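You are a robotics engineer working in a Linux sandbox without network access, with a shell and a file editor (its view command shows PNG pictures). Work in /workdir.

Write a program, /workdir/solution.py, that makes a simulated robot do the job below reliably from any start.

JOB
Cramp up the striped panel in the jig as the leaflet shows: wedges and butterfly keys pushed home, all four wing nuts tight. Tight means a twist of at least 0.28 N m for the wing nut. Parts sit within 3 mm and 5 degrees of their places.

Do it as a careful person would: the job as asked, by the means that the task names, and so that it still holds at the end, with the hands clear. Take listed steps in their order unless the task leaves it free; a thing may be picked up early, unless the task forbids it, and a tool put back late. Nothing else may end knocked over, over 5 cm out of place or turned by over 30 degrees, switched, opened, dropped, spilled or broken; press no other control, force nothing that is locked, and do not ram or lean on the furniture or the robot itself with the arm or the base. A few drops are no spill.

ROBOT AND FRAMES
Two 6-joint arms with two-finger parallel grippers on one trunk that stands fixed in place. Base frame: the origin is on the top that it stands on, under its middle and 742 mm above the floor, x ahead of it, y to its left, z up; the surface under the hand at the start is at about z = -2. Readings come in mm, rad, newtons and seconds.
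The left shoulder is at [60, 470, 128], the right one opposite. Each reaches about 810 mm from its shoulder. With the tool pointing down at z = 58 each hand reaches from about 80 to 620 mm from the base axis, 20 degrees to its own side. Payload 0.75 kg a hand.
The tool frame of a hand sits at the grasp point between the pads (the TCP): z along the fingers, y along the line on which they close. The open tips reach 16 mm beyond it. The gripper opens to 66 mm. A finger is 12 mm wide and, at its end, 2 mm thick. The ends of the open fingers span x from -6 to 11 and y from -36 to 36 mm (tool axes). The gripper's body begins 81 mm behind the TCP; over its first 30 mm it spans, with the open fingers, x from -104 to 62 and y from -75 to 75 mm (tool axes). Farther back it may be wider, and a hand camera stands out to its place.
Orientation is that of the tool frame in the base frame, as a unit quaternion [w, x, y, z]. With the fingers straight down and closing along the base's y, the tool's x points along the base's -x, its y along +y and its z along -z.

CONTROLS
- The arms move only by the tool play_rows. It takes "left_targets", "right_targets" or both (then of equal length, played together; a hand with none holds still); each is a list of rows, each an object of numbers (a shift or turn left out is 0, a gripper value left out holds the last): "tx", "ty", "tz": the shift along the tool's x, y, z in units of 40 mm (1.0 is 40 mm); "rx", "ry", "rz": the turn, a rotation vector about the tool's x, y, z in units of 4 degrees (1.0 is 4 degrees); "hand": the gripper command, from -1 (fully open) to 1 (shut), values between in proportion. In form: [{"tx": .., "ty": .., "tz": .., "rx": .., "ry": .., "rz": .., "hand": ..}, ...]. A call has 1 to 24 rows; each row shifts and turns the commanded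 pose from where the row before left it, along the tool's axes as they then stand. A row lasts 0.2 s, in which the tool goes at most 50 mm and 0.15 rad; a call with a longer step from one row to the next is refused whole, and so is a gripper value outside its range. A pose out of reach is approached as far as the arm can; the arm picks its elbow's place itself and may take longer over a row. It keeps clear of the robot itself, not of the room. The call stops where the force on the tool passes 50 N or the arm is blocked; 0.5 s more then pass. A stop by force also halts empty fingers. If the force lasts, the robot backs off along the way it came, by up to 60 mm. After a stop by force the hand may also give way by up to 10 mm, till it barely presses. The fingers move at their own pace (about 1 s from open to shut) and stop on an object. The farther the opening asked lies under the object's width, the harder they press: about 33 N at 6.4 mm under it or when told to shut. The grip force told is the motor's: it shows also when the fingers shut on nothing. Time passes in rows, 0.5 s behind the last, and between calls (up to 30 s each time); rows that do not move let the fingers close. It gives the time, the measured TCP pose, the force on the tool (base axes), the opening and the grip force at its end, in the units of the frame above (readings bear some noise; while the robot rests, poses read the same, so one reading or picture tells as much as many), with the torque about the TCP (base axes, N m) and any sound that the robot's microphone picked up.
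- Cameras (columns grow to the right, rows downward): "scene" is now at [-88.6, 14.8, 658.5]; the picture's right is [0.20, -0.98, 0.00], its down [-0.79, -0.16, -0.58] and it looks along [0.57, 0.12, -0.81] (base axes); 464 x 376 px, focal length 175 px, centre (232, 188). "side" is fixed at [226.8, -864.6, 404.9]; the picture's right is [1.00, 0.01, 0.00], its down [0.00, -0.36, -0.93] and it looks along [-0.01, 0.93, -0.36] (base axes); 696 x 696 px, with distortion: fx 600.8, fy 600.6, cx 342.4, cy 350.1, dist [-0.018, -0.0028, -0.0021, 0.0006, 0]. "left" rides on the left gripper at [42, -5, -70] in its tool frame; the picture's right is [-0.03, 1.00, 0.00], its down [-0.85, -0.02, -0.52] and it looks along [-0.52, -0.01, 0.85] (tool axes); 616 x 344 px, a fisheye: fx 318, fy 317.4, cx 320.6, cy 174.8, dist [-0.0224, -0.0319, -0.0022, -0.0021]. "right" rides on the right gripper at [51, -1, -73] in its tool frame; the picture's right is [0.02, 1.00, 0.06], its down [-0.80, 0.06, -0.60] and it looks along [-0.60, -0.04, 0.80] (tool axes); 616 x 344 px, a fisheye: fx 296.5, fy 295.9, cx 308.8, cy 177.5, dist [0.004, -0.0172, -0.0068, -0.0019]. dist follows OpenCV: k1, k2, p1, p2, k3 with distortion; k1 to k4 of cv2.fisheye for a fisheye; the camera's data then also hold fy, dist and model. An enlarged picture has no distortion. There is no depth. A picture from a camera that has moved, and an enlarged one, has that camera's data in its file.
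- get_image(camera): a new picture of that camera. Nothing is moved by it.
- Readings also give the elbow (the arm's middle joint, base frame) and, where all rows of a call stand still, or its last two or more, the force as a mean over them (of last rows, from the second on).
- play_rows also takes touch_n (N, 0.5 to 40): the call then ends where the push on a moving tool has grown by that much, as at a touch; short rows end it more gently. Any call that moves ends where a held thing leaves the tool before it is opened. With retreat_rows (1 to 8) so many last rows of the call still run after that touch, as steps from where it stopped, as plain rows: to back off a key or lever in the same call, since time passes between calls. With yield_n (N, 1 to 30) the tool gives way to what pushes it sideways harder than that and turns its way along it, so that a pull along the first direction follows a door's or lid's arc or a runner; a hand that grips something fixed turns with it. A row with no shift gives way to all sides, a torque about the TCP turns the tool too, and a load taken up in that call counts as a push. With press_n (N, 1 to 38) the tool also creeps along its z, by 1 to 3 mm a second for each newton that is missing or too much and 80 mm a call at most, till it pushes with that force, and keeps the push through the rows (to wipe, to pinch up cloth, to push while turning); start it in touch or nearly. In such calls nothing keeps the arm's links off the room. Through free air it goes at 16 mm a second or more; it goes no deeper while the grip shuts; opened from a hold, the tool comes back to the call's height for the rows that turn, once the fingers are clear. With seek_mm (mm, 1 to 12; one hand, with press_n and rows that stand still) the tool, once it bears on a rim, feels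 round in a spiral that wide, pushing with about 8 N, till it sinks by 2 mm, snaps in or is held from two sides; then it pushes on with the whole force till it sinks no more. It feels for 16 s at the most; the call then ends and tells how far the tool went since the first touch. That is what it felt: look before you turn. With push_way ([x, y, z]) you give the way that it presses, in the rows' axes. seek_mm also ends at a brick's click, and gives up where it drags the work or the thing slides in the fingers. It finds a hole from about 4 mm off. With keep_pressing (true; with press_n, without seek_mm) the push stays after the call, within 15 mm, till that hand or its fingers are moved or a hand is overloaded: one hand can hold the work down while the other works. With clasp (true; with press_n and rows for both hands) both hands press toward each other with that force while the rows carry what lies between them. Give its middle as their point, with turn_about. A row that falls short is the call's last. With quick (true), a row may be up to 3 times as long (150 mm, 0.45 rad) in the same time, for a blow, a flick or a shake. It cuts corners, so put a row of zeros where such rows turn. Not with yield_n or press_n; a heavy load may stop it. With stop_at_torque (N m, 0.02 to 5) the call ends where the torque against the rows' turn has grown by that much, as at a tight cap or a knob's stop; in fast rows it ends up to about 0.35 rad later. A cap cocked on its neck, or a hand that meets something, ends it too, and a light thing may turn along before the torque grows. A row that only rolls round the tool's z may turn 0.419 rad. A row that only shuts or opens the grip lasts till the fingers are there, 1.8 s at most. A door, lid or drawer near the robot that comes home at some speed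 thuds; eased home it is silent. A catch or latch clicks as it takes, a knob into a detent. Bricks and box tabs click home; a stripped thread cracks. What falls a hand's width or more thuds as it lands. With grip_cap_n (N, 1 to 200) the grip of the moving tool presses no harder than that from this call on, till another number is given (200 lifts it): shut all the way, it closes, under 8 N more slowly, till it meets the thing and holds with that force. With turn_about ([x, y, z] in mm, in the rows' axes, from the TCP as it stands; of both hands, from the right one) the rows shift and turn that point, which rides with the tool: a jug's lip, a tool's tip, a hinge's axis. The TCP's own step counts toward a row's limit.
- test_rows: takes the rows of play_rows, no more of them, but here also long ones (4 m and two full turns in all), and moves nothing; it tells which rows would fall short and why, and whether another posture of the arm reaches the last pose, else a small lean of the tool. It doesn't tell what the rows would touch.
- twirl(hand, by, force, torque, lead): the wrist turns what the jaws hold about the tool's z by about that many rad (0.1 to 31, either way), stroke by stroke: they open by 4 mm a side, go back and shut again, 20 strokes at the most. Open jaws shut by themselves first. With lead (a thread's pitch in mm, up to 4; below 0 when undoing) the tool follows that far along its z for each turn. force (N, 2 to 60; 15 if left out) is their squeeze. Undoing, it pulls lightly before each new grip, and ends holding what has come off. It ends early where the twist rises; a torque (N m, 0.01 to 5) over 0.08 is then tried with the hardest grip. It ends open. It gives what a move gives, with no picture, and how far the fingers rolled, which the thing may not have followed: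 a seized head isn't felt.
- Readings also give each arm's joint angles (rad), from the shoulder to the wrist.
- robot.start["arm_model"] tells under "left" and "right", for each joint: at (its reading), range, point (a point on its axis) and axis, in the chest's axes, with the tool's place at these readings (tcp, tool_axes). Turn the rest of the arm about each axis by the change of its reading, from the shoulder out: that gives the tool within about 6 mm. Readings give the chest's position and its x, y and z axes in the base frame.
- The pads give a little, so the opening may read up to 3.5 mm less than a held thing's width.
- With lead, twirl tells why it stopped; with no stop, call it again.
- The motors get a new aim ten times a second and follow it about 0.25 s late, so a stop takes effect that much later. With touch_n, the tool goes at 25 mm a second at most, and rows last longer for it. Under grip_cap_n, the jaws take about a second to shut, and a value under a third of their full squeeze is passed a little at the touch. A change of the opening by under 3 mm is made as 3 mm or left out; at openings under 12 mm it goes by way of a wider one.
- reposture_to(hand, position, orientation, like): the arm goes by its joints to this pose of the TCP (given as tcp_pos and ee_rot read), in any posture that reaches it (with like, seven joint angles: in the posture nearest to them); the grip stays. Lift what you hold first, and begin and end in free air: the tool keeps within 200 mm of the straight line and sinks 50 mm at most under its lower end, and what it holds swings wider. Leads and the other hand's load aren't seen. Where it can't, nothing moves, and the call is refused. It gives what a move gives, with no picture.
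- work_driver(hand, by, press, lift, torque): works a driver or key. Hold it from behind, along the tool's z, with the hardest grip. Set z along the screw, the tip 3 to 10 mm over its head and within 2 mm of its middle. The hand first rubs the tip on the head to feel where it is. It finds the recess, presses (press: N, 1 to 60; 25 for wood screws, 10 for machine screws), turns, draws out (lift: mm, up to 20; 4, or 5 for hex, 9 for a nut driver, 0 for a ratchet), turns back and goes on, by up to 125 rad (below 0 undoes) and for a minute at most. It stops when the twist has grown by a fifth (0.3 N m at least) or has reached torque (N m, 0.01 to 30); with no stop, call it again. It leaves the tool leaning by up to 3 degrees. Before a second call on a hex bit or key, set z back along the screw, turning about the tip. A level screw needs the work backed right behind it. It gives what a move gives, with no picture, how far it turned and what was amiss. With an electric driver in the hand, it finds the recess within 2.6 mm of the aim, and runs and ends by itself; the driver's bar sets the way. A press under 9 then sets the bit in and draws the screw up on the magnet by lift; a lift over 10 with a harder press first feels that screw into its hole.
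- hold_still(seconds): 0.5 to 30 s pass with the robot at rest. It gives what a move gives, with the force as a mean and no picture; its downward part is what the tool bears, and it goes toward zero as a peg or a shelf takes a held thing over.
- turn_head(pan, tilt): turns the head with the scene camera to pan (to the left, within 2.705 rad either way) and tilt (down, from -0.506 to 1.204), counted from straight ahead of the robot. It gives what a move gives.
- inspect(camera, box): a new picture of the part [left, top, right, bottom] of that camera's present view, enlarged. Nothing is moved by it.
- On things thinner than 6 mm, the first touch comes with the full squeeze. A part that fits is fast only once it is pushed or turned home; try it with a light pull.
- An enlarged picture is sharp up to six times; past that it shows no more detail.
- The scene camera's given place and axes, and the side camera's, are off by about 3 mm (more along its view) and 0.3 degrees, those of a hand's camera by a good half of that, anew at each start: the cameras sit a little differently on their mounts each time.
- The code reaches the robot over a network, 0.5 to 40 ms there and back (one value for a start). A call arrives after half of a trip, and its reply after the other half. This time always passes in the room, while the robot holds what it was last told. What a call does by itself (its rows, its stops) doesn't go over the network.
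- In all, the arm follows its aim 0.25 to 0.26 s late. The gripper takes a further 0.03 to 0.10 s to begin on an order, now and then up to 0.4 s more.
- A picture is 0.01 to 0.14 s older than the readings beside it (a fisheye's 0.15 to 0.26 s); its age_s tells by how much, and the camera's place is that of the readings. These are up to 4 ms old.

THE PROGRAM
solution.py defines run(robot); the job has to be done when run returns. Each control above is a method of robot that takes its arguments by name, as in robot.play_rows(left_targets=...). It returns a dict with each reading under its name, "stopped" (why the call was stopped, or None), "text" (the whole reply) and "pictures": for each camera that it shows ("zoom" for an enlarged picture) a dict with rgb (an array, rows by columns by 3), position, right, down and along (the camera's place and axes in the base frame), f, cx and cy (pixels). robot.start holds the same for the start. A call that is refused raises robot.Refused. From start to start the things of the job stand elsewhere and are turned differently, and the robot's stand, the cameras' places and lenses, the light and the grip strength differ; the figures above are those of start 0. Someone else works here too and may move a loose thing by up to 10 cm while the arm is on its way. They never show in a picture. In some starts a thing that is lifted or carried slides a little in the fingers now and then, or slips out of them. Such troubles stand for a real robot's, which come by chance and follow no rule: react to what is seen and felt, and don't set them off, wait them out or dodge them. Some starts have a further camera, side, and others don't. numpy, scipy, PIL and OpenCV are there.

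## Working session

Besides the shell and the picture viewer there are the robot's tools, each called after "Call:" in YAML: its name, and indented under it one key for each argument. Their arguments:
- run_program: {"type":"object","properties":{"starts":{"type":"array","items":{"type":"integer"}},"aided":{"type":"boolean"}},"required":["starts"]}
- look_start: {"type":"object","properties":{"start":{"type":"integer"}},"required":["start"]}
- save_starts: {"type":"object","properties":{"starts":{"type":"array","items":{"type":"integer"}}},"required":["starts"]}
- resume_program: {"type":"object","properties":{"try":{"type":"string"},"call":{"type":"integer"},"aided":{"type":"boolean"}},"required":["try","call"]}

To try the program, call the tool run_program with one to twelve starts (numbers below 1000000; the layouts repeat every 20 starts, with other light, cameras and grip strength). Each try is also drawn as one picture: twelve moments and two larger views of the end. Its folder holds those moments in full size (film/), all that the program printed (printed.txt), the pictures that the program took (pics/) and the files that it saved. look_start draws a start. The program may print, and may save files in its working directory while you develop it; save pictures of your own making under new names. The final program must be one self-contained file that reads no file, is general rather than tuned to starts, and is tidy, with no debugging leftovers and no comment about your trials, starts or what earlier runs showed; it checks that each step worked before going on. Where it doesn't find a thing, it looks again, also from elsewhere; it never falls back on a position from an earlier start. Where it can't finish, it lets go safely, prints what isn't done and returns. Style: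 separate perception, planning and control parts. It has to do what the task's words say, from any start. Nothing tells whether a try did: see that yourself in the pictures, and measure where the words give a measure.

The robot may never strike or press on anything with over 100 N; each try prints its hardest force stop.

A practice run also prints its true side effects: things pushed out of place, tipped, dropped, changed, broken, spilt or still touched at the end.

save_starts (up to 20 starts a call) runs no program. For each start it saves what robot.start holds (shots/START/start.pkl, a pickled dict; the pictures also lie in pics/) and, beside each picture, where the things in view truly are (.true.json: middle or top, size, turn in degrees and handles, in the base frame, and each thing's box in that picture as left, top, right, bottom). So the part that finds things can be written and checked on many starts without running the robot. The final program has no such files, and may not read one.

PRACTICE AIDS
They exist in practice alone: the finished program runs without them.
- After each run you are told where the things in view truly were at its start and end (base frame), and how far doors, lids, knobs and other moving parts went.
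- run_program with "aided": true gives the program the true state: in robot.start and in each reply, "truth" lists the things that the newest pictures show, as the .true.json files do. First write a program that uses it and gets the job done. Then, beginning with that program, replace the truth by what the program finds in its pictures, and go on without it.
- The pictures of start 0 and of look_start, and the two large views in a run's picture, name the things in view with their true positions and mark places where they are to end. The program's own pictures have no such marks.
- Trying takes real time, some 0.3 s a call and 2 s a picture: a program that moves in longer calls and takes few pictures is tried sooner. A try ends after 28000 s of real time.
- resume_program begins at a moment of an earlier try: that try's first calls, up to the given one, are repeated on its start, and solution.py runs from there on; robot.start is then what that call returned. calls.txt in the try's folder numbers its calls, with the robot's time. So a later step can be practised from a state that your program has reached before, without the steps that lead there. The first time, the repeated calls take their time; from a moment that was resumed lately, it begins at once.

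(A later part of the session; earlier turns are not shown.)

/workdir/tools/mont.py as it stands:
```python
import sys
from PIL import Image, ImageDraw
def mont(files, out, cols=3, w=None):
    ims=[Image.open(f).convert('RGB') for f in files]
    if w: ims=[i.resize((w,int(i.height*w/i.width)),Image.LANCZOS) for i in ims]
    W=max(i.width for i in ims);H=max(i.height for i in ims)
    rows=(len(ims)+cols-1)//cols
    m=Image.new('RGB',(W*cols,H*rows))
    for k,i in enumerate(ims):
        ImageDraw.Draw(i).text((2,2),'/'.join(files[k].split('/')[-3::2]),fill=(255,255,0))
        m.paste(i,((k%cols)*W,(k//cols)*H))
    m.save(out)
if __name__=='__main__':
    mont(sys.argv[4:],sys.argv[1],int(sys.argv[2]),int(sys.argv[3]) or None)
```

View /workdir/view/a.png

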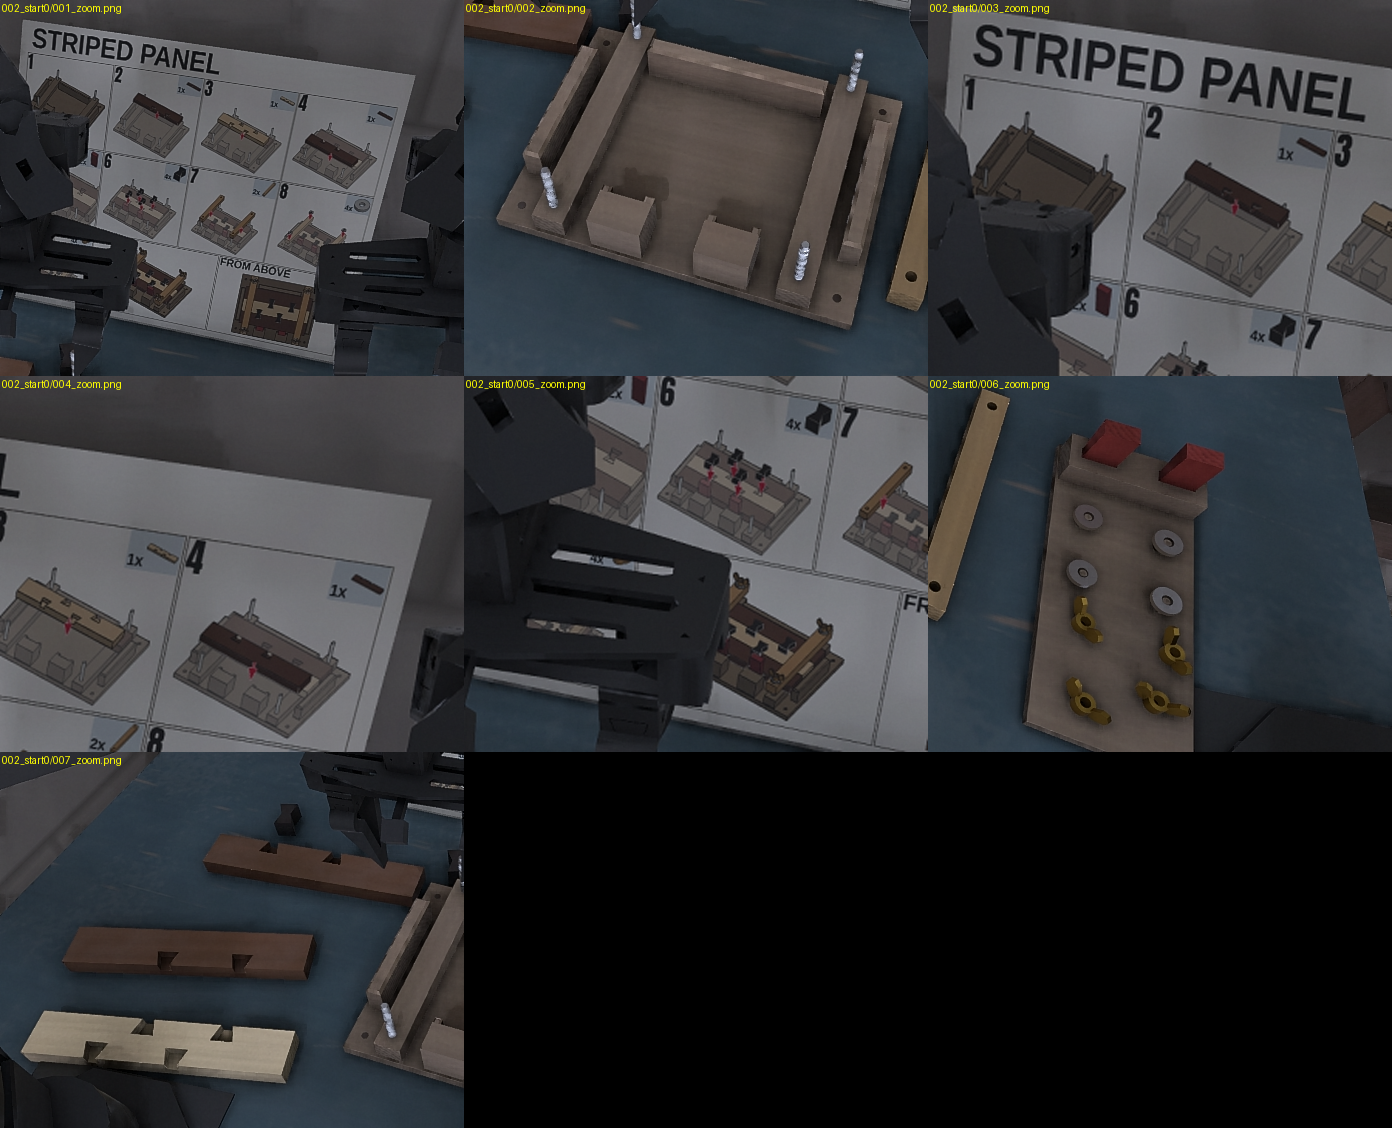

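View /workdir/view/b.png

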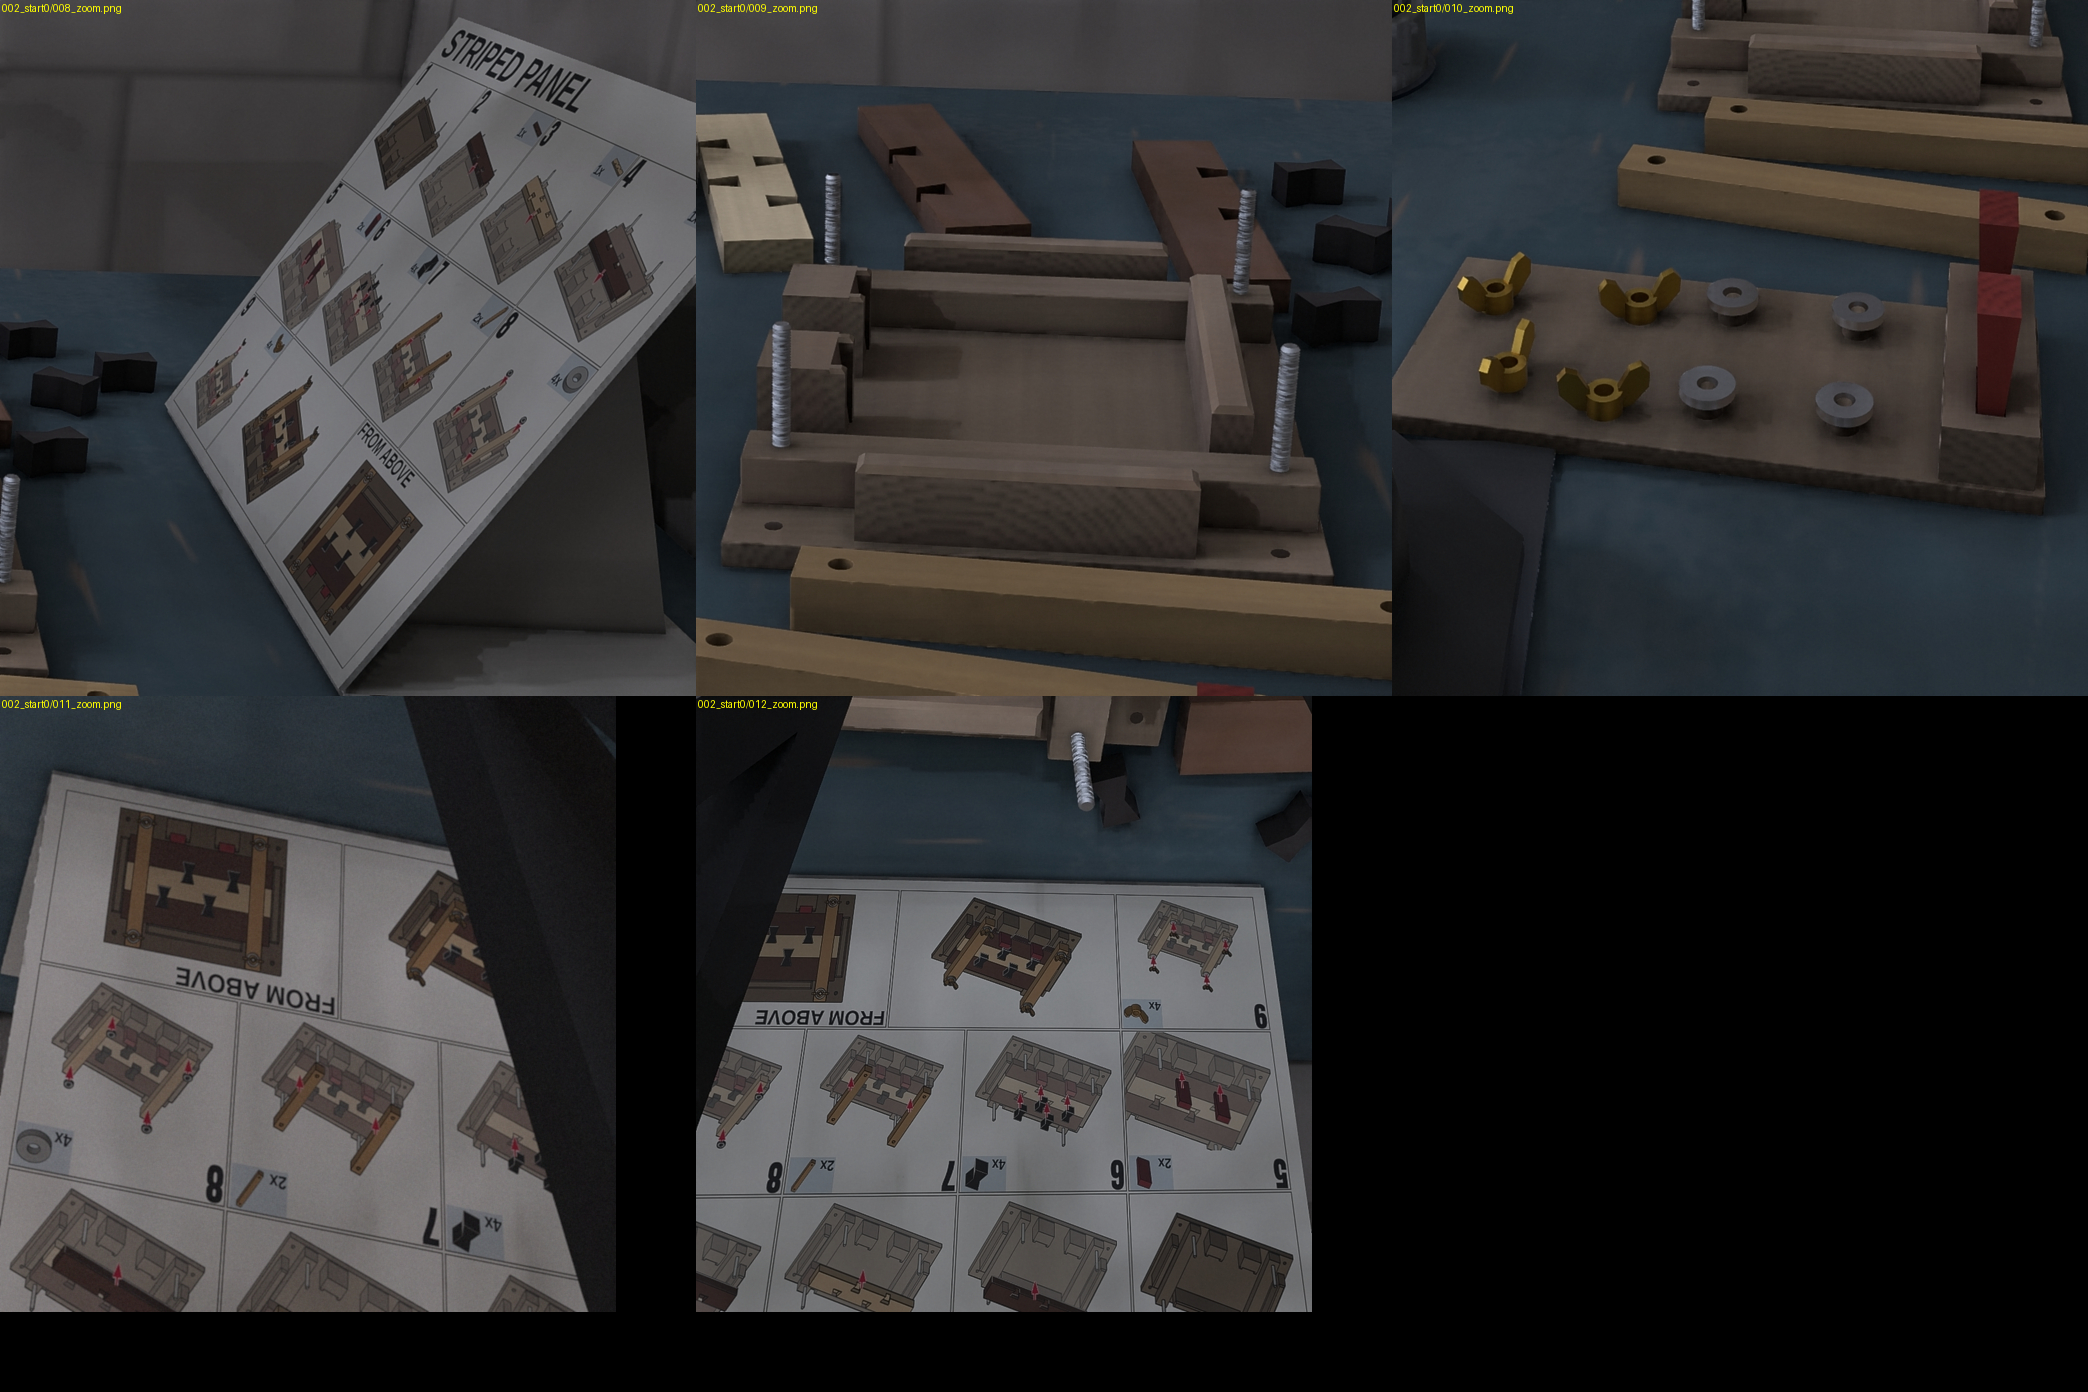

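```bash
cd /workdir; python3 - <<'EOF'
from PIL import Image, ImageDraw
m=Image.new('RGB',(4*480,5*300))
for i in range(20):
    im=Image.open(f'shots/{i}/pics/000_scene.png').convert('RGB').crop((72,70,412,283)).resize((480,300),Image.LANCZOS)
    ImageDraw.Draw(im).text((2,2),str(i),fill=(255,255,0))
    m.paste(im,((i%4)*480,(i//4)*300))
m.save('view/a.png')
import json,glob,pickle
for i in range(20):
    th={}
    for f in glob.glob(f'shots/{i}/pics/*.true.json'):
        for t in json.load(open(f))['things']:
            th[(t['name'],tuple(t['centre']))]=t
    s=pickle.load(open(f'shots/{i}/start.pkl','rb'))
    sizes={t['name']:(t['size'],t['foot_top_z']) for t in th.values()}
    print(i,len(th),s['head pan, tilt'],s['pictures']['scene']['f'],s['pictures']['scene']['position'],{k:v['rgb'].shape[:2] for k,v in s['pictures'].items()})
    print('   ',[(k[:6],[int(a) for a in v[0]],[int(a) for a in v[1]]) for k,v in sorted(sizes.items())])
EOF
```

```text
0 16 [0.204, 0.946] 174.9 [-88.6  14.8 658.5] {'scene': (376, 464), 'right': (344, 616), 'left': (344, 616), 'side': (696, 696)}
    [('butter', [24, 37, 24], [-2, 22]), ('clampi', [245, 28, 24], [-2, 22]), ('dark s', [276, 51, 20], [-2, 18]), ('light ', [276, 51, 20], [-2, 18]), ('red we', [30, 17, 69], [10, 79]), ('thick ', [24, 24, 4], [17, 21]), ('wing n', [38, 16, 22], [8, 29])]
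1 16 [-0.152, 1.021] 235.4 [-92.5 -10.3 653.3] {'scene': (376, 464), 'right': (344, 616), 'left': (344, 616), 'side': (696, 696)}
    [('butter', [23, 36, 23], [-10, 13]), ('clampi', [234, 26, 23], [-10, 13]), ('dark s', [264, 49, 19], [-10, 9]), ('light ', [264, 49, 19], [-10, 9]), ('red we', [28, 16, 66], [2, 68]), ('thick ', [23, 23, 4], [8, 13]), ('wing n', [37, 15, 21], [0, 21])]
2 16 [-0.056, 1.107] 229.8 [-97.5  -3.5 647.7] {'scene': (376, 464), 'right': (344, 616), 'left': (344, 616), 'side': (696, 696)}
    [('butter', [25, 39, 25], [-1, 24]), ('clampi', [254, 29, 25], [-1, 24]), ('dark s', [287, 53, 20], [-1, 19]), ('light ', [287, 53, 20], [-1, 19]), ('red we', [31, 17, 72], [11, 83]), ('thick ', [25, 25, 5], [18, 23]), ('wing n', [40, 16, 23], [9, 32])]
3 16 [-0.115, 0.887] 174.0 [-84.2  -8.8 663. ] {'scene': (376, 464), 'right': (344, 616), 'left': (344, 616), 'side': (696, 696)}
    [('butter', [24, 38, 24], [0, 23]), ('clampi', [246, 28, 24], [0, 23]), ('dark s', [278, 52, 20], [0, 19]), ('light ', [278, 52, 20], [0, 19]), ('red we', [30, 17, 69], [12, 81]), ('thick ', [24, 24, 4], [18, 23]), ('wing n', [39, 16, 22], [10, 31])]
4 16 [-0.089, 1.072] 225.2 [-95.2  -5.8 649.9] {'scene': (376, 464), 'right': (344, 616), 'left': (344, 616), 'side': (696, 696)}
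    [('butter', [25, 39, 25], [-1, 24]), ('clampi', [256, 29, 25], [-1, 24]), ('dark s', [290, 54, 21], [-1, 20]), ('light ', [290, 54, 21], [-1, 20]), ('red we', [31, 17, 72], [12, 84]), ('thick ', [25, 25, 5], [19, 24]), ('wing n', [40, 17, 23], [10, 33])]
5 16 [-0.024, 1.009] 173.4 [-91.   -1.7 654.1] {'scene': (376, 464), 'right': (344, 616), 'left': (344, 616), 'side': (696, 696)}
    [('butter', [23, 37, 23], [-9, 15]), ('clampi', [242, 27, 23], [-9, 15]), ('dark s', [274, 51, 20], [-9, 11]), ('light ', [274, 51, 20], [-9, 11]), ('red we', [29, 16, 68], [3, 71]), ('thick ', [23, 23, 4], [10, 14]), ('wing n', [38, 16, 21], [1, 23])]
6 16 [-0.122, 1.066] 191.7 [-95.1  -8.  650.3] {'scene': (376, 464), 'right': (344, 616), 'left': (344, 616), 'side': (696, 696)}
    [('butter', [23, 36, 23], [-3, 19]), ('clampi', [236, 27, 23], [-3, 19]), ('dark s', [267, 50, 19], [-3, 16]), ('light ', [267, 50, 19], [-3, 16]), ('red we', [29, 16, 67], [8, 75]), ('thick ', [23, 23, 4], [15, 19]), ('wing n', [37, 15, 21], [6, 27])]
7 16 [-0.04, 0.995] 234.7 [-90.   -2.8 655.2] {'scene': (376, 464), 'right': (344, 616), 'left': (344, 616), 'side': (696, 696)}
    [('butter', [25, 40, 25], [-1, 24]), ('clampi', [260, 29, 25], [-1, 24]), ('dark s', [294, 55, 21], [-1, 19]), ('light ', [294, 55, 21], [-1, 19]), ('red we', [31, 18, 73], [11, 84]), ('thick ', [25, 25, 5], [18, 23]), ('wing n', [41, 17, 23], [9, 32])]
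8 16 [0.197, 0.946] 179.4 [-88.5  14.3 658.6] {'scene': (376, 464), 'right': (344, 616), 'left': (344, 616), 'side': (696, 696)}
    [('butter', [25, 40, 25], [-6, 19]), ('clampi', [263, 30, 25], [-6, 19]), ('dark s', [296, 55, 21], [-6, 15]), ('light ', [296, 55, 21], [-6, 15]), ('red we', [32, 18, 74], [7, 81]), ('thick ', [25, 25, 5], [14, 19]), ('wing n', [41, 17, 23], [4, 28])]
9 16 [-0.101, 0.988] 233.8 [-89.9  -7.1 655.6] {'scene': (376, 464), 'right': (344, 616), 'left': (344, 616), 'side': (696, 696)}
    [('butter', [24, 38, 24], [-1, 23]), ('clampi', [250, 28, 24], [-1, 23]), ('dark s', [282, 52, 20], [-1, 19]), ('light ', [282, 52, 20], [-1, 19]), ('red we', [30, 17, 71], [11, 81]), ('thick ', [24, 24, 5], [18, 22]), ('wing n', [39, 16, 22], [9, 31])]
10 16 [-0.175, 1.138] 223.4 [-100.5  -10.4  645.7] {'scene': (376, 464), 'right': (344, 616), 'left': (344, 616), 'side': (696, 696)}
    [('butter', [23, 37, 23], [-10, 14]), ('clampi', [241, 27, 23], [-10, 14]), ('dark s', [272, 50, 19], [-10, 10]), ('light ', [272, 50, 19], [-10, 10]), ('red we', [29, 16, 68], [2, 70]), ('thick ', [23, 23, 4], [9, 13]), ('wing n', [38, 16, 21], [0, 21])]
11 16 [0.119, 1.15] 182.9 [-100.8    7.   645.1] {'scene': (376, 464), 'right': (344, 616), 'left': (344, 616), 'side': (696, 696)}
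    [('butter', [25, 40, 25], [-9, 16]), ('clampi', [263, 30, 25], [-9, 16]), ('dark s', [297, 55, 21], [-9, 12]), ('light ', [297, 55, 21], [-9, 12]), ('red we', [32, 18, 74], [4, 78]), ('thick ', [25, 25, 5], [11, 16]), ('wing n', [41, 17, 23], [2, 25])]
12 16 [-0.007, 1.028] 176.8 [-9.220e+01 -5.000e-01  6.528e+02] {'scene': (376, 464), 'right': (344, 616), 'left': (344, 616), 'side': (696, 696)}
    [('butter', [23, 36, 23], [-10, 13]), ('clampi', [238, 27, 23], [-10, 13]), ('dark s', [268, 50, 19], [-10, 10]), ('light ', [268, 50, 19], [-10, 10]), ('red we', [29, 16, 67], [2, 69]), ('thick ', [23, 23, 4], [9, 13]), ('wing n', [37, 15, 21], [0, 21])]
13 16 [0.19, 1.082] 193.1 [-96.8  12.2 649.2] {'scene': (376, 464), 'right': (344, 616), 'left': (344, 616), 'side': (696, 696)}
    [('butter', [23, 37, 23], [-1, 22]), ('clampi', [242, 27, 23], [-1, 22]), ('dark s', [273, 51, 19], [-1, 19]), ('light ', [273, 51, 19], [-1, 19]), ('red we', [29, 16, 68], [11, 79]), ('thick ', [23, 23, 4], [18, 22]), ('wing n', [38, 16, 21], [9, 30])]
14 16 [-0.024, 0.929] 222.8 [-86.1  -1.8 659.8] {'scene': (376, 464), 'right': (344, 616), 'left': (344, 616), 'side': (696, 696)}
    [('butter', [26, 41, 26], [-2, 24]), ('clampi', [267, 30, 26], [-2, 24]), ('dark s', [301, 56, 22], [-2, 20]), ('light ', [301, 56, 22], [-2, 20]), ('red we', [32, 18, 75], [11, 86]), ('thick ', [26, 26, 5], [19, 23]), ('wing n', [42, 17, 24], [9, 33])]
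15 16 [-0.117, 1.035] 218.4 [-93.   -7.8 652.4] {'scene': (376, 464), 'right': (344, 616), 'left': (344, 616), 'side': (696, 696)}
    [('butter', [25, 39, 25], [-1, 24]), ('clampi', [254, 29, 25], [-1, 24]), ('dark s', [287, 53, 21], [-1, 20]), ('light ', [287, 53, 21], [-1, 20]), ('red we', [31, 17, 72], [12, 83]), ('thick ', [25, 25, 5], [19, 23]), ('wing n', [40, 16, 23], [10, 32])]
16 16 [-0.14, 1.08] 184.7 [-96.1  -8.9 649.4] {'scene': (376, 464), 'right': (344, 616), 'left': (344, 616), 'side': (696, 696)}
    [('butter', [22, 35, 22], [-4, 18]), ('clampi', [230, 26, 22], [-4, 18]), ('dark s', [260, 48, 19], [-4, 14]), ('light ', [260, 48, 19], [-4, 14]), ('red we', [28, 16, 65], [7, 72]), ('thick ', [22, 22, 4], [13, 18]), ('wing n', [36, 15, 20], [5, 25])]
17 16 [0.012, 1.047] 195.1 [-93.4   0.8 651.5] {'scene': (376, 464), 'right': (344, 616), 'left': (344, 616), 'side': (696, 696)}
    [('butter', [24, 38, 24], [-9, 15]), ('clampi', [246, 28, 24], [-9, 15]), ('dark s', [278, 52, 20], [-9, 11]), ('light ', [278, 52, 20], [-9, 11]), ('red we', [30, 17, 69], [3, 73]), ('thick ', [24, 24, 4], [10, 15]), ('wing n', [39, 16, 22], [1, 23])]
18 16 [0.024, 1.018] 184.0 [-91.5   1.6 653.5] {'scene': (376, 464), 'right': (344, 616), 'left': (344, 616), 'side': (696, 696)}
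    [('butter', [25, 39, 25], [-8, 16]), ('clampi', [255, 29, 25], [-8, 16]), ('dark s', [288, 54, 21], [-8, 12]), ('light ', [288, 54, 21], [-8, 12]), ('red we', [31, 17, 72], [4, 76]), ('thick ', [25, 25, 5], [11, 16]), ('wing n', [40, 16, 23], [2, 25])]
19 16 [0.223, 1.052] 203.9 [-95.3  14.7 651.2] {'scene': (376, 464), 'right': (344, 616), 'left': (344, 616), 'side': (696, 696)}
    [('butter', [24, 37, 24], [-9, 15]), ('clampi', [243, 27, 24], [-9, 15]), ('dark s', [275, 51, 20], [-9, 11]), ('light ', [275, 51, 20], [-9, 11]), ('red we', [29, 16, 69], [3, 72]), ('thick ', [24, 24, 4], [10, 15]), ('wing n', [38, 16, 22], [1, 23])]
```

View /workdir/view/a.png

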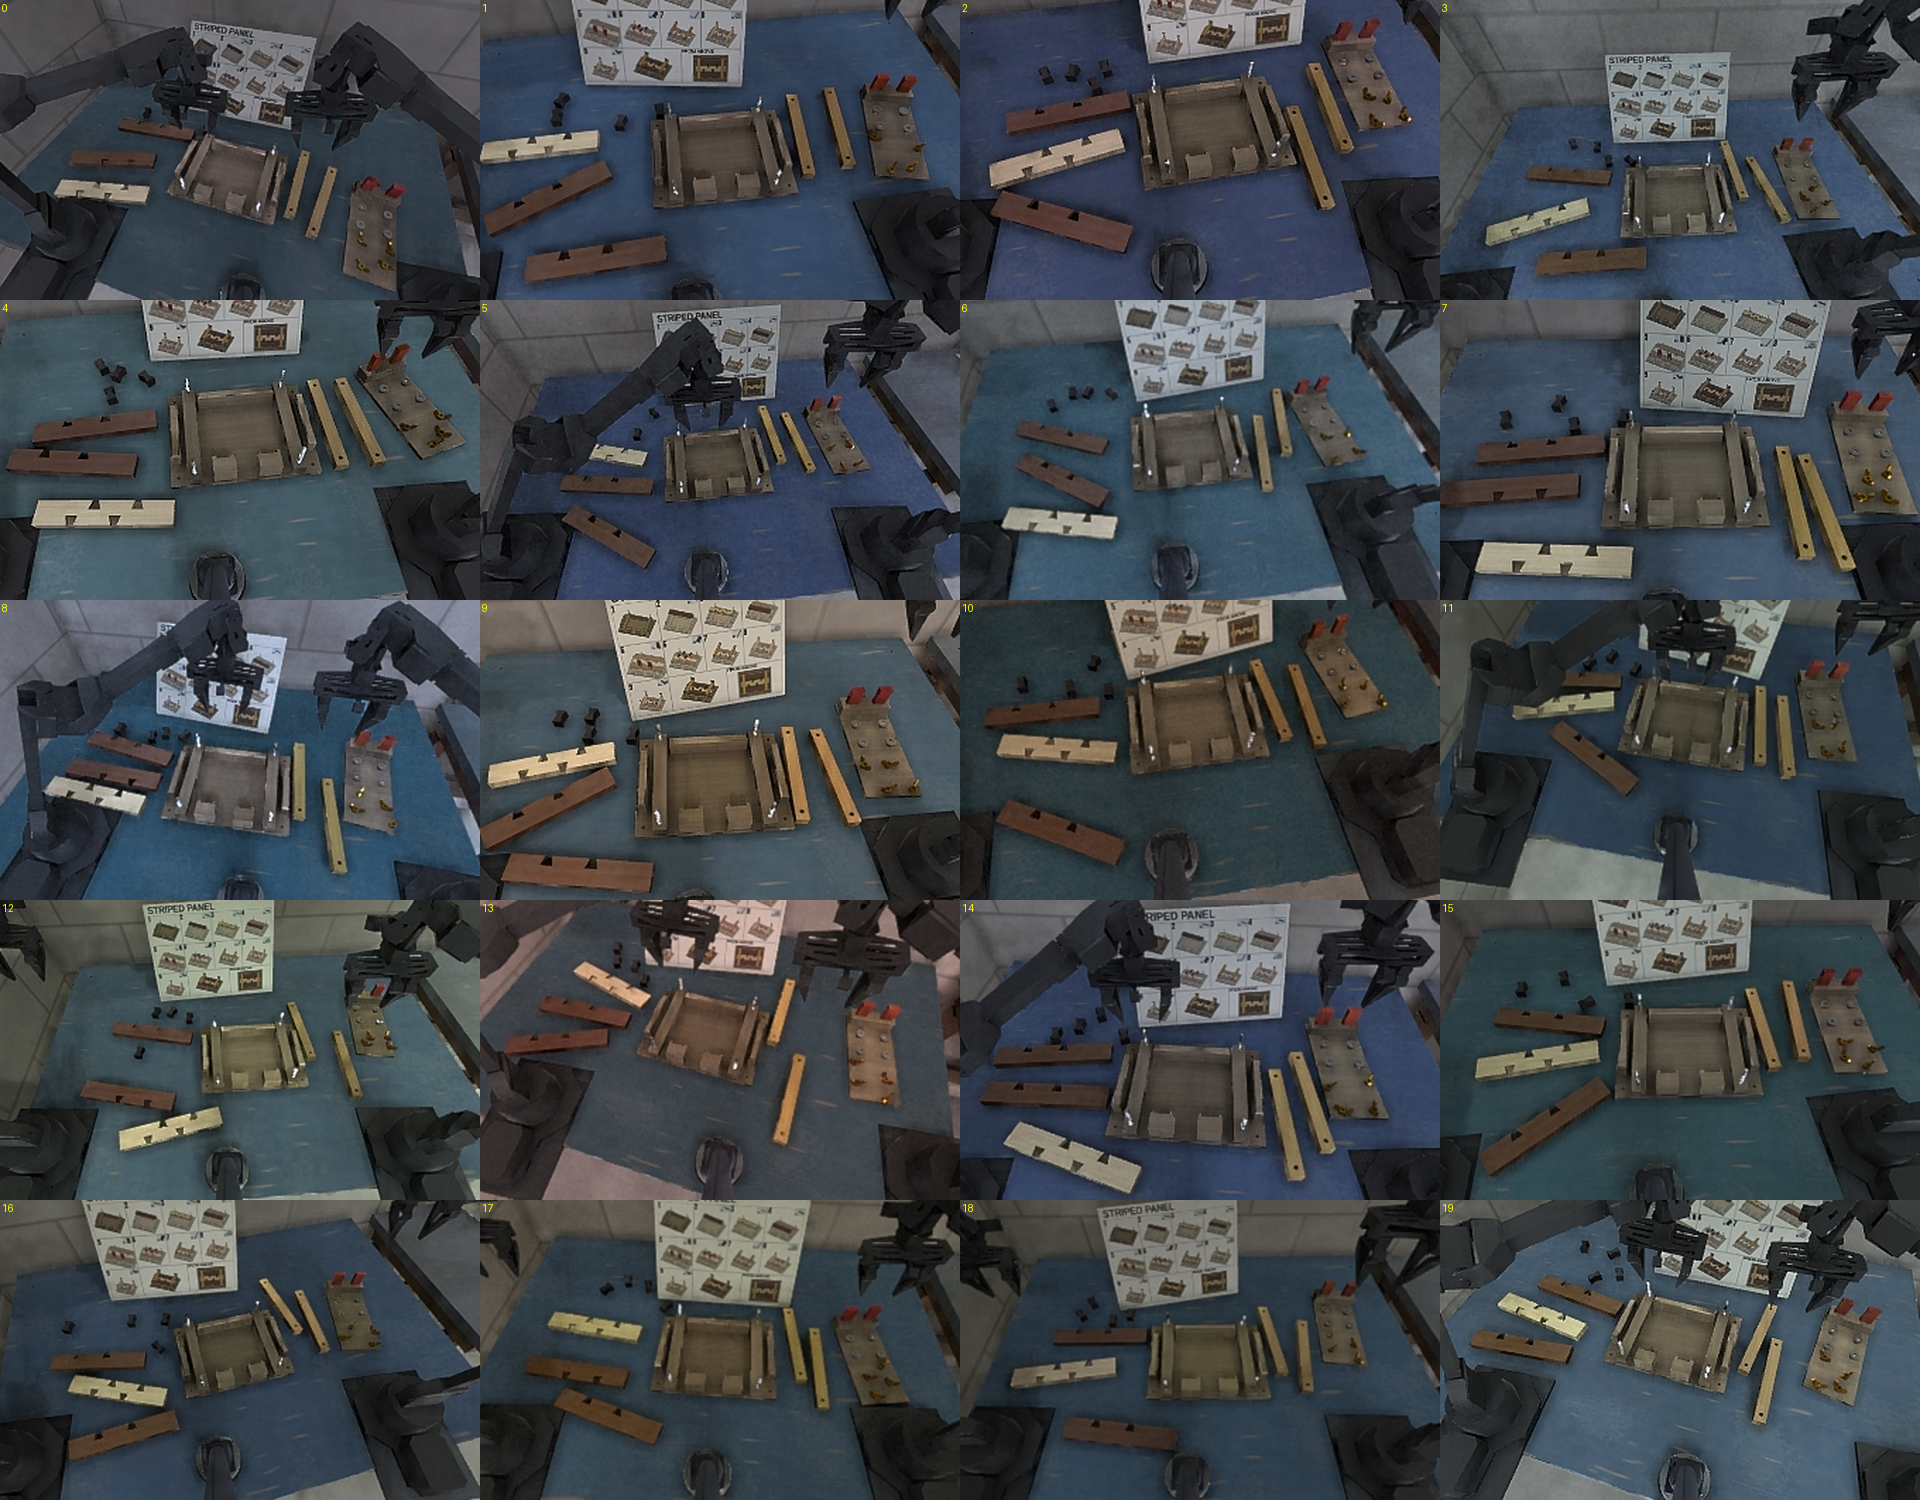

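Call:
look_start:
  start: 7

```text
time_s: 0.0
left_tcp_pos: [395.6, 468.2, 263.1]
left_ee_rot: [-0.011, 0.0, 1.0, 0.001]
left_ft_force: [0.2, -0.2, -0.1]
left_moment: [-0.03, 0.0, 0.0]
left_finger_gap: 66.1
left_grasp_force: 0.1
left_joint angles: [0.005, -0.059, 0.0, 1.524, -0.002, 1.7, 0.005]
left_elbow: [102.1, 470.0, 431.2]
right_tcp_pos: [335.0, -374.5, 270.6]
right_ee_rot: [-0.01, 0.0, 1.0, -0.004]
right_ft_force: [-0.2, -0.4, -0.6]
right_moment: [0.01, -0.04, -0.03]
right_finger_gap: 66.1
right_grasp_force: 0.0
right_joint angles: [0.335, -0.204, 0.0, 1.653, -0.002, 1.714, 0.333]
right_elbow: [58.0, -471.0, 434.1]
chest position: [-0.1, -0.1, 127.9]
chest axes: [[1.0, -0.0004, 0.0], [0.0004, 1.0, 0.0], [0.0, 0.0, 1.0]]
head pan, tilt: [-0.04, 0.995]
pictures: runs/003_start7/pics/000_scene.png, runs/003_start7/pics/000_right.png, runs/003_start7/pics/000_left.png, runs/003_start7/pics/000_side.png
```

```bash
cd /workdir; python3 - <<'EOF'
import json,glob,pickle
for i in range(20):
    th={}
    for f in glob.glob(f'shots/{i}/pics/*.true.json'):
        for t in json.load(open(f))['things']:
            th[(t['name'],tuple(t['centre']))]=t
    s=pickle.load(open(f'shots/{i}/start.pkl','rb'))
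    print(i,'L',s['left_tcp_pos'],'R',s['right_tcp_pos'], 'chest', s['chest position'])
    print('   ',' '.join(f"{t['name'][0]}({t['centre'][0]:.0f},{t['centre'][1]:.0f},{t['yaw']:.0f}{'T' if t['tilt'] else ''})" for k,t in sorted(th.items()) if t['name'][0] in 'dlbcrw'))
EOF
```

```text
0 L [302.1, 183.9, 244.4] R [274.3, -88.6, 276.0] chest [-0.1, -0.0, 128.0]
    b(514,215,-75) b(552,336,-131) b(553,459,-80) b(604,380,-90) c(304,-187,-15) c(352,-114,-9) d(321,483,99) d(475,392,-91) l(201,456,96) r(344,-371,80) r(356,-305,80) w(132,-276,-137)
1 L [395.8, 471.2, 286.9] R [387.6, -435.4, 293.6] chest [0.2, -0.1, 128.1]
    b(453,123,-104) b(476,26,-87) b(494,281,-90) b(551,273,-116) c(355,-298,-7) c(365,-397,-8) d(122,174,-90) d(274,276,-68) l(411,310,-91) r(431,-584,75) r(448,-522,75) w(225,-470,138)
2 L [299.5, 468.9, 324.0] R [284.3, -379.3, 334.3] chest [-0.1, 0.1, 128.1]
    b(453,189,-69) b(493,316,-65) b(497,249,-102) b(508,166,-70) c(230,-296,5) c(361,-376,4) d(105,232,-108) d(374,245,-79) l(253,256,-74) r(557,-446,94) r(562,-516,94) w(307,-473,31)
3 L [299.9, 470.1, 323.8] R [254.0, -333.2, 369.7] chest [0.0, -0.2, 128.1]
    b(486,56,-50) b(494,130,-80) b(567,174,-88) b(593,264,-69) c(325,-370,7) c(412,-287,0) d(154,161,-93) d(446,258,-102) l(289,321,-76) r(451,-548,84) r(458,-481,84) w(223,-478,-49)
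4 L [396.3, 469.9, 277.8] R [290.4, -337.6, 283.4] chest [-0.1, -0.0, 127.8]
    b(478,238,-73) b(529,148,-50) b(552,224,-115) b(582,271,-61) c(348,-374,6) c(348,-294,3) d(285,308,-98) d(382,265,-86) l(155,224,-95) r(490,-447,107) r(510,-514,107) w(260,-531,99)
5 L [288.4, 5.8, 239.9] R [300.1, -292.5, 336.7] chest [0.1, -0.0, 128.0]
    b(447,227,-89) b(505,354,-96) b(523,411,-58) b(545,178,-57) c(408,-311,9) c(443,-230,7) d(101,262,-118) d(253,292,-94) l(371,322,-102) r(529,-394,98) r(539,-459,98) w(294,-431,10)
6 L [396.5, 469.8, 300.3] R [310.9, -423.3, 307.4] chest [-0.2, -0.1, 128.0]
    b(515,323,-68) b(542,144,-57) b(556,218,-115) b(559,265,-83) c(276,-269,-8) c(373,-352,-9) d(257,272,-123) d(392,283,-112) l(137,262,-103) r(455,-429,-83) r(462,-494,96) w(223,-454,-56)
7 L [395.6, 468.2, 263.1] R [335.0, -374.5, 270.6] chest [-0.1, -0.1, 127.9]
    b(450,206,-78) b(472,85,-98) b(479,381,-74) b(529,255,-101) c(204,-338,3) c(229,-282,-2) d(275,325,92) d(382,275,-87) l(116,205,86) r(452,-536,84) r(460,-465,84) w(222,-430,-94)
8 L [339.3, 99.3, 266.1] R [323.8, -140.8, 277.6] chest [-0.1, -0.0, 128.1]
    b(440,377,-74) b(454,502,-93) b(463,337,-72) b(465,270,-116) c(240,-211,5) c(364,-120,2) d(270,439,89) d(376,431,-98) l(192,458,87) r(511,-371,84) r(519,-300,84) w(287,-276,-105)
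9 L [300.1, 471.3, 323.4] R [346.9, -423.2, 333.6] chest [-0.0, -0.0, 127.9]
    b(437,120,-100) b(452,228,-97) b(513,226,-107) b(513,307,-101) c(279,-337,3) c(295,-251,-6) d(110,216,-100) d(260,291,-63) l(373,303,-82) r(467,-511,86) r(472,-443,86) w(225,-445,101)
10 L [394.1, 469.0, 201.5] R [262.1, -327.1, 345.7] chest [0.1, -0.0, 127.8]
    b(439,94,-91) b(467,190,-80) b(499,311,-84) b(539,124,-114) c(311,-386,-3) c(343,-303,3) d(94,219,-119) d(402,258,-93) l(291,221,-105) r(505,-472,99) r(513,-538,97) w(290,-482,141)
11 L [287.8, 16.8, 239.6] R [402.0, -338.6, 241.8] chest [-0.1, -0.0, 128.1]
    b(513,183,-107) b(522,337,-116) b(559,395,-129) b(561,271,-110) c(322,-280,1) c(351,-210,-2) d(188,249,-121) d(446,368,-85) l(349,373,-76) r(531,-363,93) r(534,-435,91) w(275,-387,-137)
12 L [395.7, 468.4, 272.0] R [293.6, -298.8, 279.1] chest [0.2, -0.0, 127.9]
    b(354,276,-97) b(499,128,-89) b(524,246,-101) b(526,192,-113) c(314,-368,1) c(446,-248,8) d(205,282,81) d(434,247,-99) l(109,148,105) r(586,-533,84) r(593,-468,84) w(383,-450,57)
13 L [321.1, 149.8, 265.5] R [256.4, -132.4, 295.6] chest [-0.2, 0.2, 128.0]
    b(498,325,-86) b(554,374,-84) b(560,438,-74) b(626,461,-80) c(193,-148,-9) c(460,-108,-9) d(229,492,-72) d(342,461,-93) l(461,422,-111) r(471,-392,90) r(471,-325,90) w(261,-312,98)
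14 L [345.1, 72.2, 247.3] R [309.1, -283.0, 315.4] chest [-0.0, 0.1, 128.0]
    b(504,156,-75) b(513,344,-84) b(544,284,-92) b(592,232,-72) c(238,-233,-1) c(294,-307,2) d(317,325,-94) d(443,334,-88) l(163,235,-111) r(515,-463,-94) r(519,-390,87) w(257,-372,-112)
15 L [300.2, 468.5, 324.0] R [324.1, -472.7, 331.1] chest [0.0, 0.0, 128.0]
    b(503,25,-89) b(505,138,-149) b(578,321,-91) b(608,205,-81) c(369,-310,-1) c(386,-405,-9) d(169,216,-58) d(451,234,-104) l(335,251,-86) r(470,-576,84) r(477,-507,84) w(252,-484,-6)
16 L [396.1, 468.1, 283.1] R [371.4, -472.0, 289.8] chest [-0.0, 0.1, 128.3]
    b(338,135,-53) b(439,112,-103) b(447,216,-94) b(448,408,-105) c(374,-333,4) c(445,-251,16) d(92,221,-80) d(313,303,-96) l(213,244,-107) r(484,-510,84) r(491,-447,84) w(293,-411,79)
17 L [394.6, 469.8, 231.8] R [337.0, -356.9, 239.8] chest [-0.2, 0.0, 128.1]
    b(496,132,-127) b(571,333,-130) b(583,198,-80) b(607,268,-79) c(285,-298,-5) c(361,-244,1) d(138,248,-110) d(261,354,81) l(414,337,79) r(432,-403,94) r(437,-470,94) w(197,-430,66)
18 L [394.5, 471.2, 202.1] R [271.4, -319.7, 362.2] chest [0.1, -0.0, 127.9]
    b(475,256,-83) b(497,365,-53) b(503,201,-90) b(554,339,-58) c(353,-342,-8) c(410,-254,6) d(99,172,-95) d(408,283,-88) l(276,359,-81) r(586,-525,84) r(593,-455,84) w(373,-429,123)
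19 L [331.2, 121.6, 237.7] R [325.1, -135.5, 236.6] chest [-0.0, 0.1, 128.1]
    b(531,384,-135) b(561,312,-70) b(650,360,-134) b(663,467,-79) c(283,-161,-8) c(407,-130,-15) d(242,490,-89) d(449,402,-102) l(354,482,-103) r(506,-404,75) r(523,-340,75) w(290,-281,-109)
```

```bash
cd /workdir; P=runs/003_start7/pics; python3 tools/mont.py view/a.png 2 0 $P/000_side.png $P/000_scene.png $P/000_left.png $P/000_right.png
```

```text
(no output)
```

View /workdir/view/a.png

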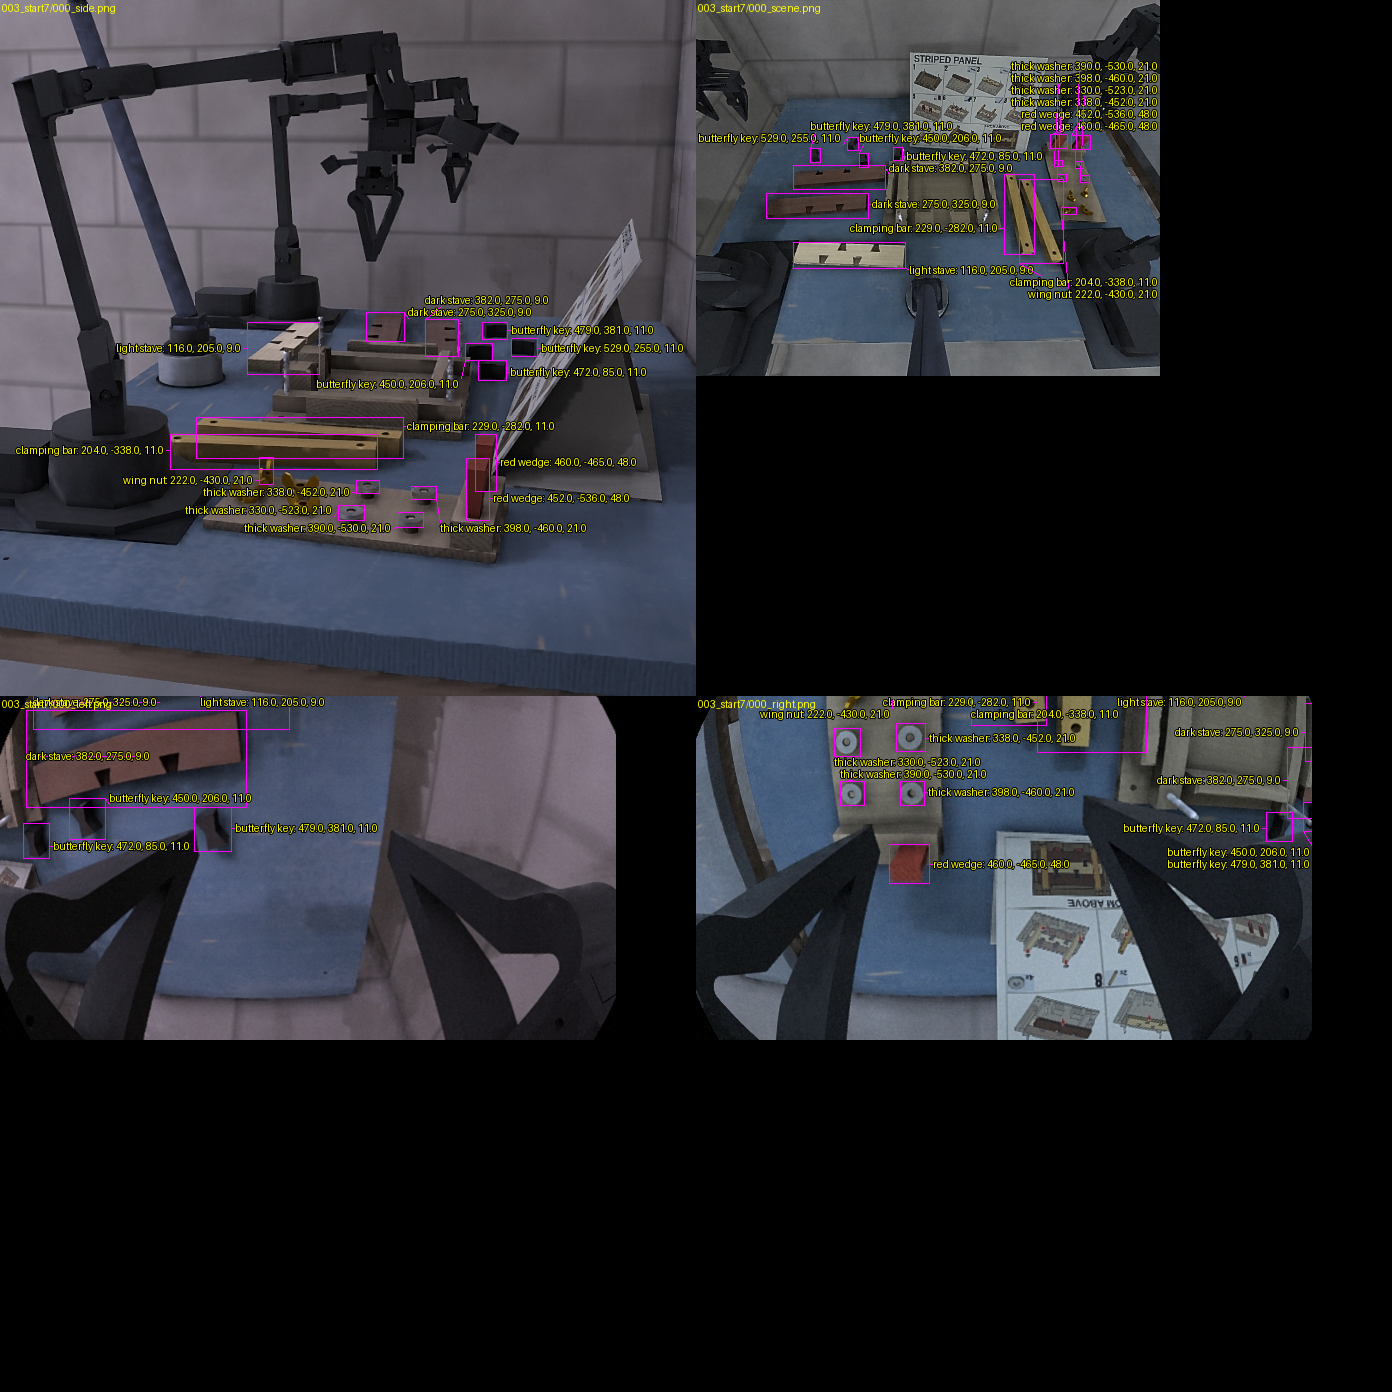

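```bash
cd /workdir; cat > solution.py <<'EOF'
import numpy as np, time, pickle
from scipy.spatial.transform import Rotation as Rot
np.set_printoptions(precision=2, suppress=True, linewidth=200)
def qR(q): return Rot.from_quat([q[1],q[2],q[3],q[0]]).as_matrix()
DOWN=np.diag([-1.,1,-1])
def Rz(a): return Rot.from_euler('z',a,degrees=True).as_matrix()
class Arm:
    def __init__(s,robot,side):
        s.robot=robot;s.side=side;s.take(robot.start);s.cp=s.p.copy();s.cR=s.R.copy()
    def take(s,r):
        s.r=r;s.p=np.array(r[s.side+'_tcp_pos']);s.R=qR(r[s.side+'_ee_rot']);s.q=np.array(r[s.side+'_joint angles'])
    def go(s,p,R,step=30,hand=None,still=0,**kw):
        p=np.array(p,float)
        w=Rot.from_matrix(s.cR.T@R).as_rotvec()
        n=max(1,int(np.ceil(max(np.linalg.norm(p-s.cp)/step,np.linalg.norm(w)/0.14))))
        rows=[];d=(p-s.cp)/n
        for i in range(n):
            t=s.cR.T@d/40;r=np.degrees(w/n)/4
            row=dict(tx=t[0],ty=t[1],tz=t[2],rx=r[0],ry=r[1],rz=r[2]);row={k:float(v) for k,v in row.items()}
            if hand is not None: row['hand']=hand
            rows.append(row);s.cp=s.cp+d;s.cR=s.cR@Rot.from_rotvec(w/n).as_matrix()
        rows+=[{'tx':0}]*still
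        for i in range(0,len(rows),24):
            t0=time.time()
            r=s.robot.play_rows(**{s.side+'_targets':rows[i:i+24]},**kw);s.take(r)
        print(f"{r['time_s']:.1f} real {time.time()-t0:.1f} n{len(rows)} cmd",s.cp,'err',s.p-s.cp,np.degrees(Rot.from_matrix(s.R@s.cR.T).as_rotvec()),'F',r[s.side+'_ft_force'],r[s.side+'_moment'],r['stopped'],list(r['pictures']),s.q)
        return r
def run(robot):
    L=Arm(robot,'left');R=Arm(robot,'right')
    r=L.go(L.cp,L.cR);print(r['text'])
    L.go(L.cp,L.cR)
    L.go([300,100,200],DOWN)
    for i in range(3):L.go(L.cp,L.cR)
    print(robot.hold_still(seconds=3)['text'])
    for ax in range(3):
        for sg in (1,-1):
            for i in range(6):
                L.go(L.cp+np.eye(3)[ax]*sg,L.cR)
    print(robot.test_rows(left_targets=[{'tz':2},{'rz':30},{'rz':30},{'tx':-20}])['text'])
    t0=time.time();r=robot.get_image(camera='left');print(time.time()-t0,r['text'],r.keys())
    t0=time.time();r=robot.inspect(camera='left',box=[0,0,616,344]);print(time.time()-t0,r['text'],{k:v for k,v in r['pictures']['zoom'].items() if k!='rgb'})
    t0=time.time();r=robot.inspect(camera='left',box=[136,0,480,344]);print(time.time()-t0,r['text'],{k:v for k,v in r['pictures']['zoom'].items() if k!='rgb'})
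    t0=time.time();r=robot.inspect(camera='left',box=[136,0,480,100]);print(time.time()-t0,r['text'],{k:v for k,v in r['pictures']['zoom'].items() if k!='rgb'})
    L.go([300,400,250],DOWN)
    r=robot.turn_head(pan=0,tilt=1.0);print(r['text'],list(r['pictures']))
EOF
```

```text
(no output)
```

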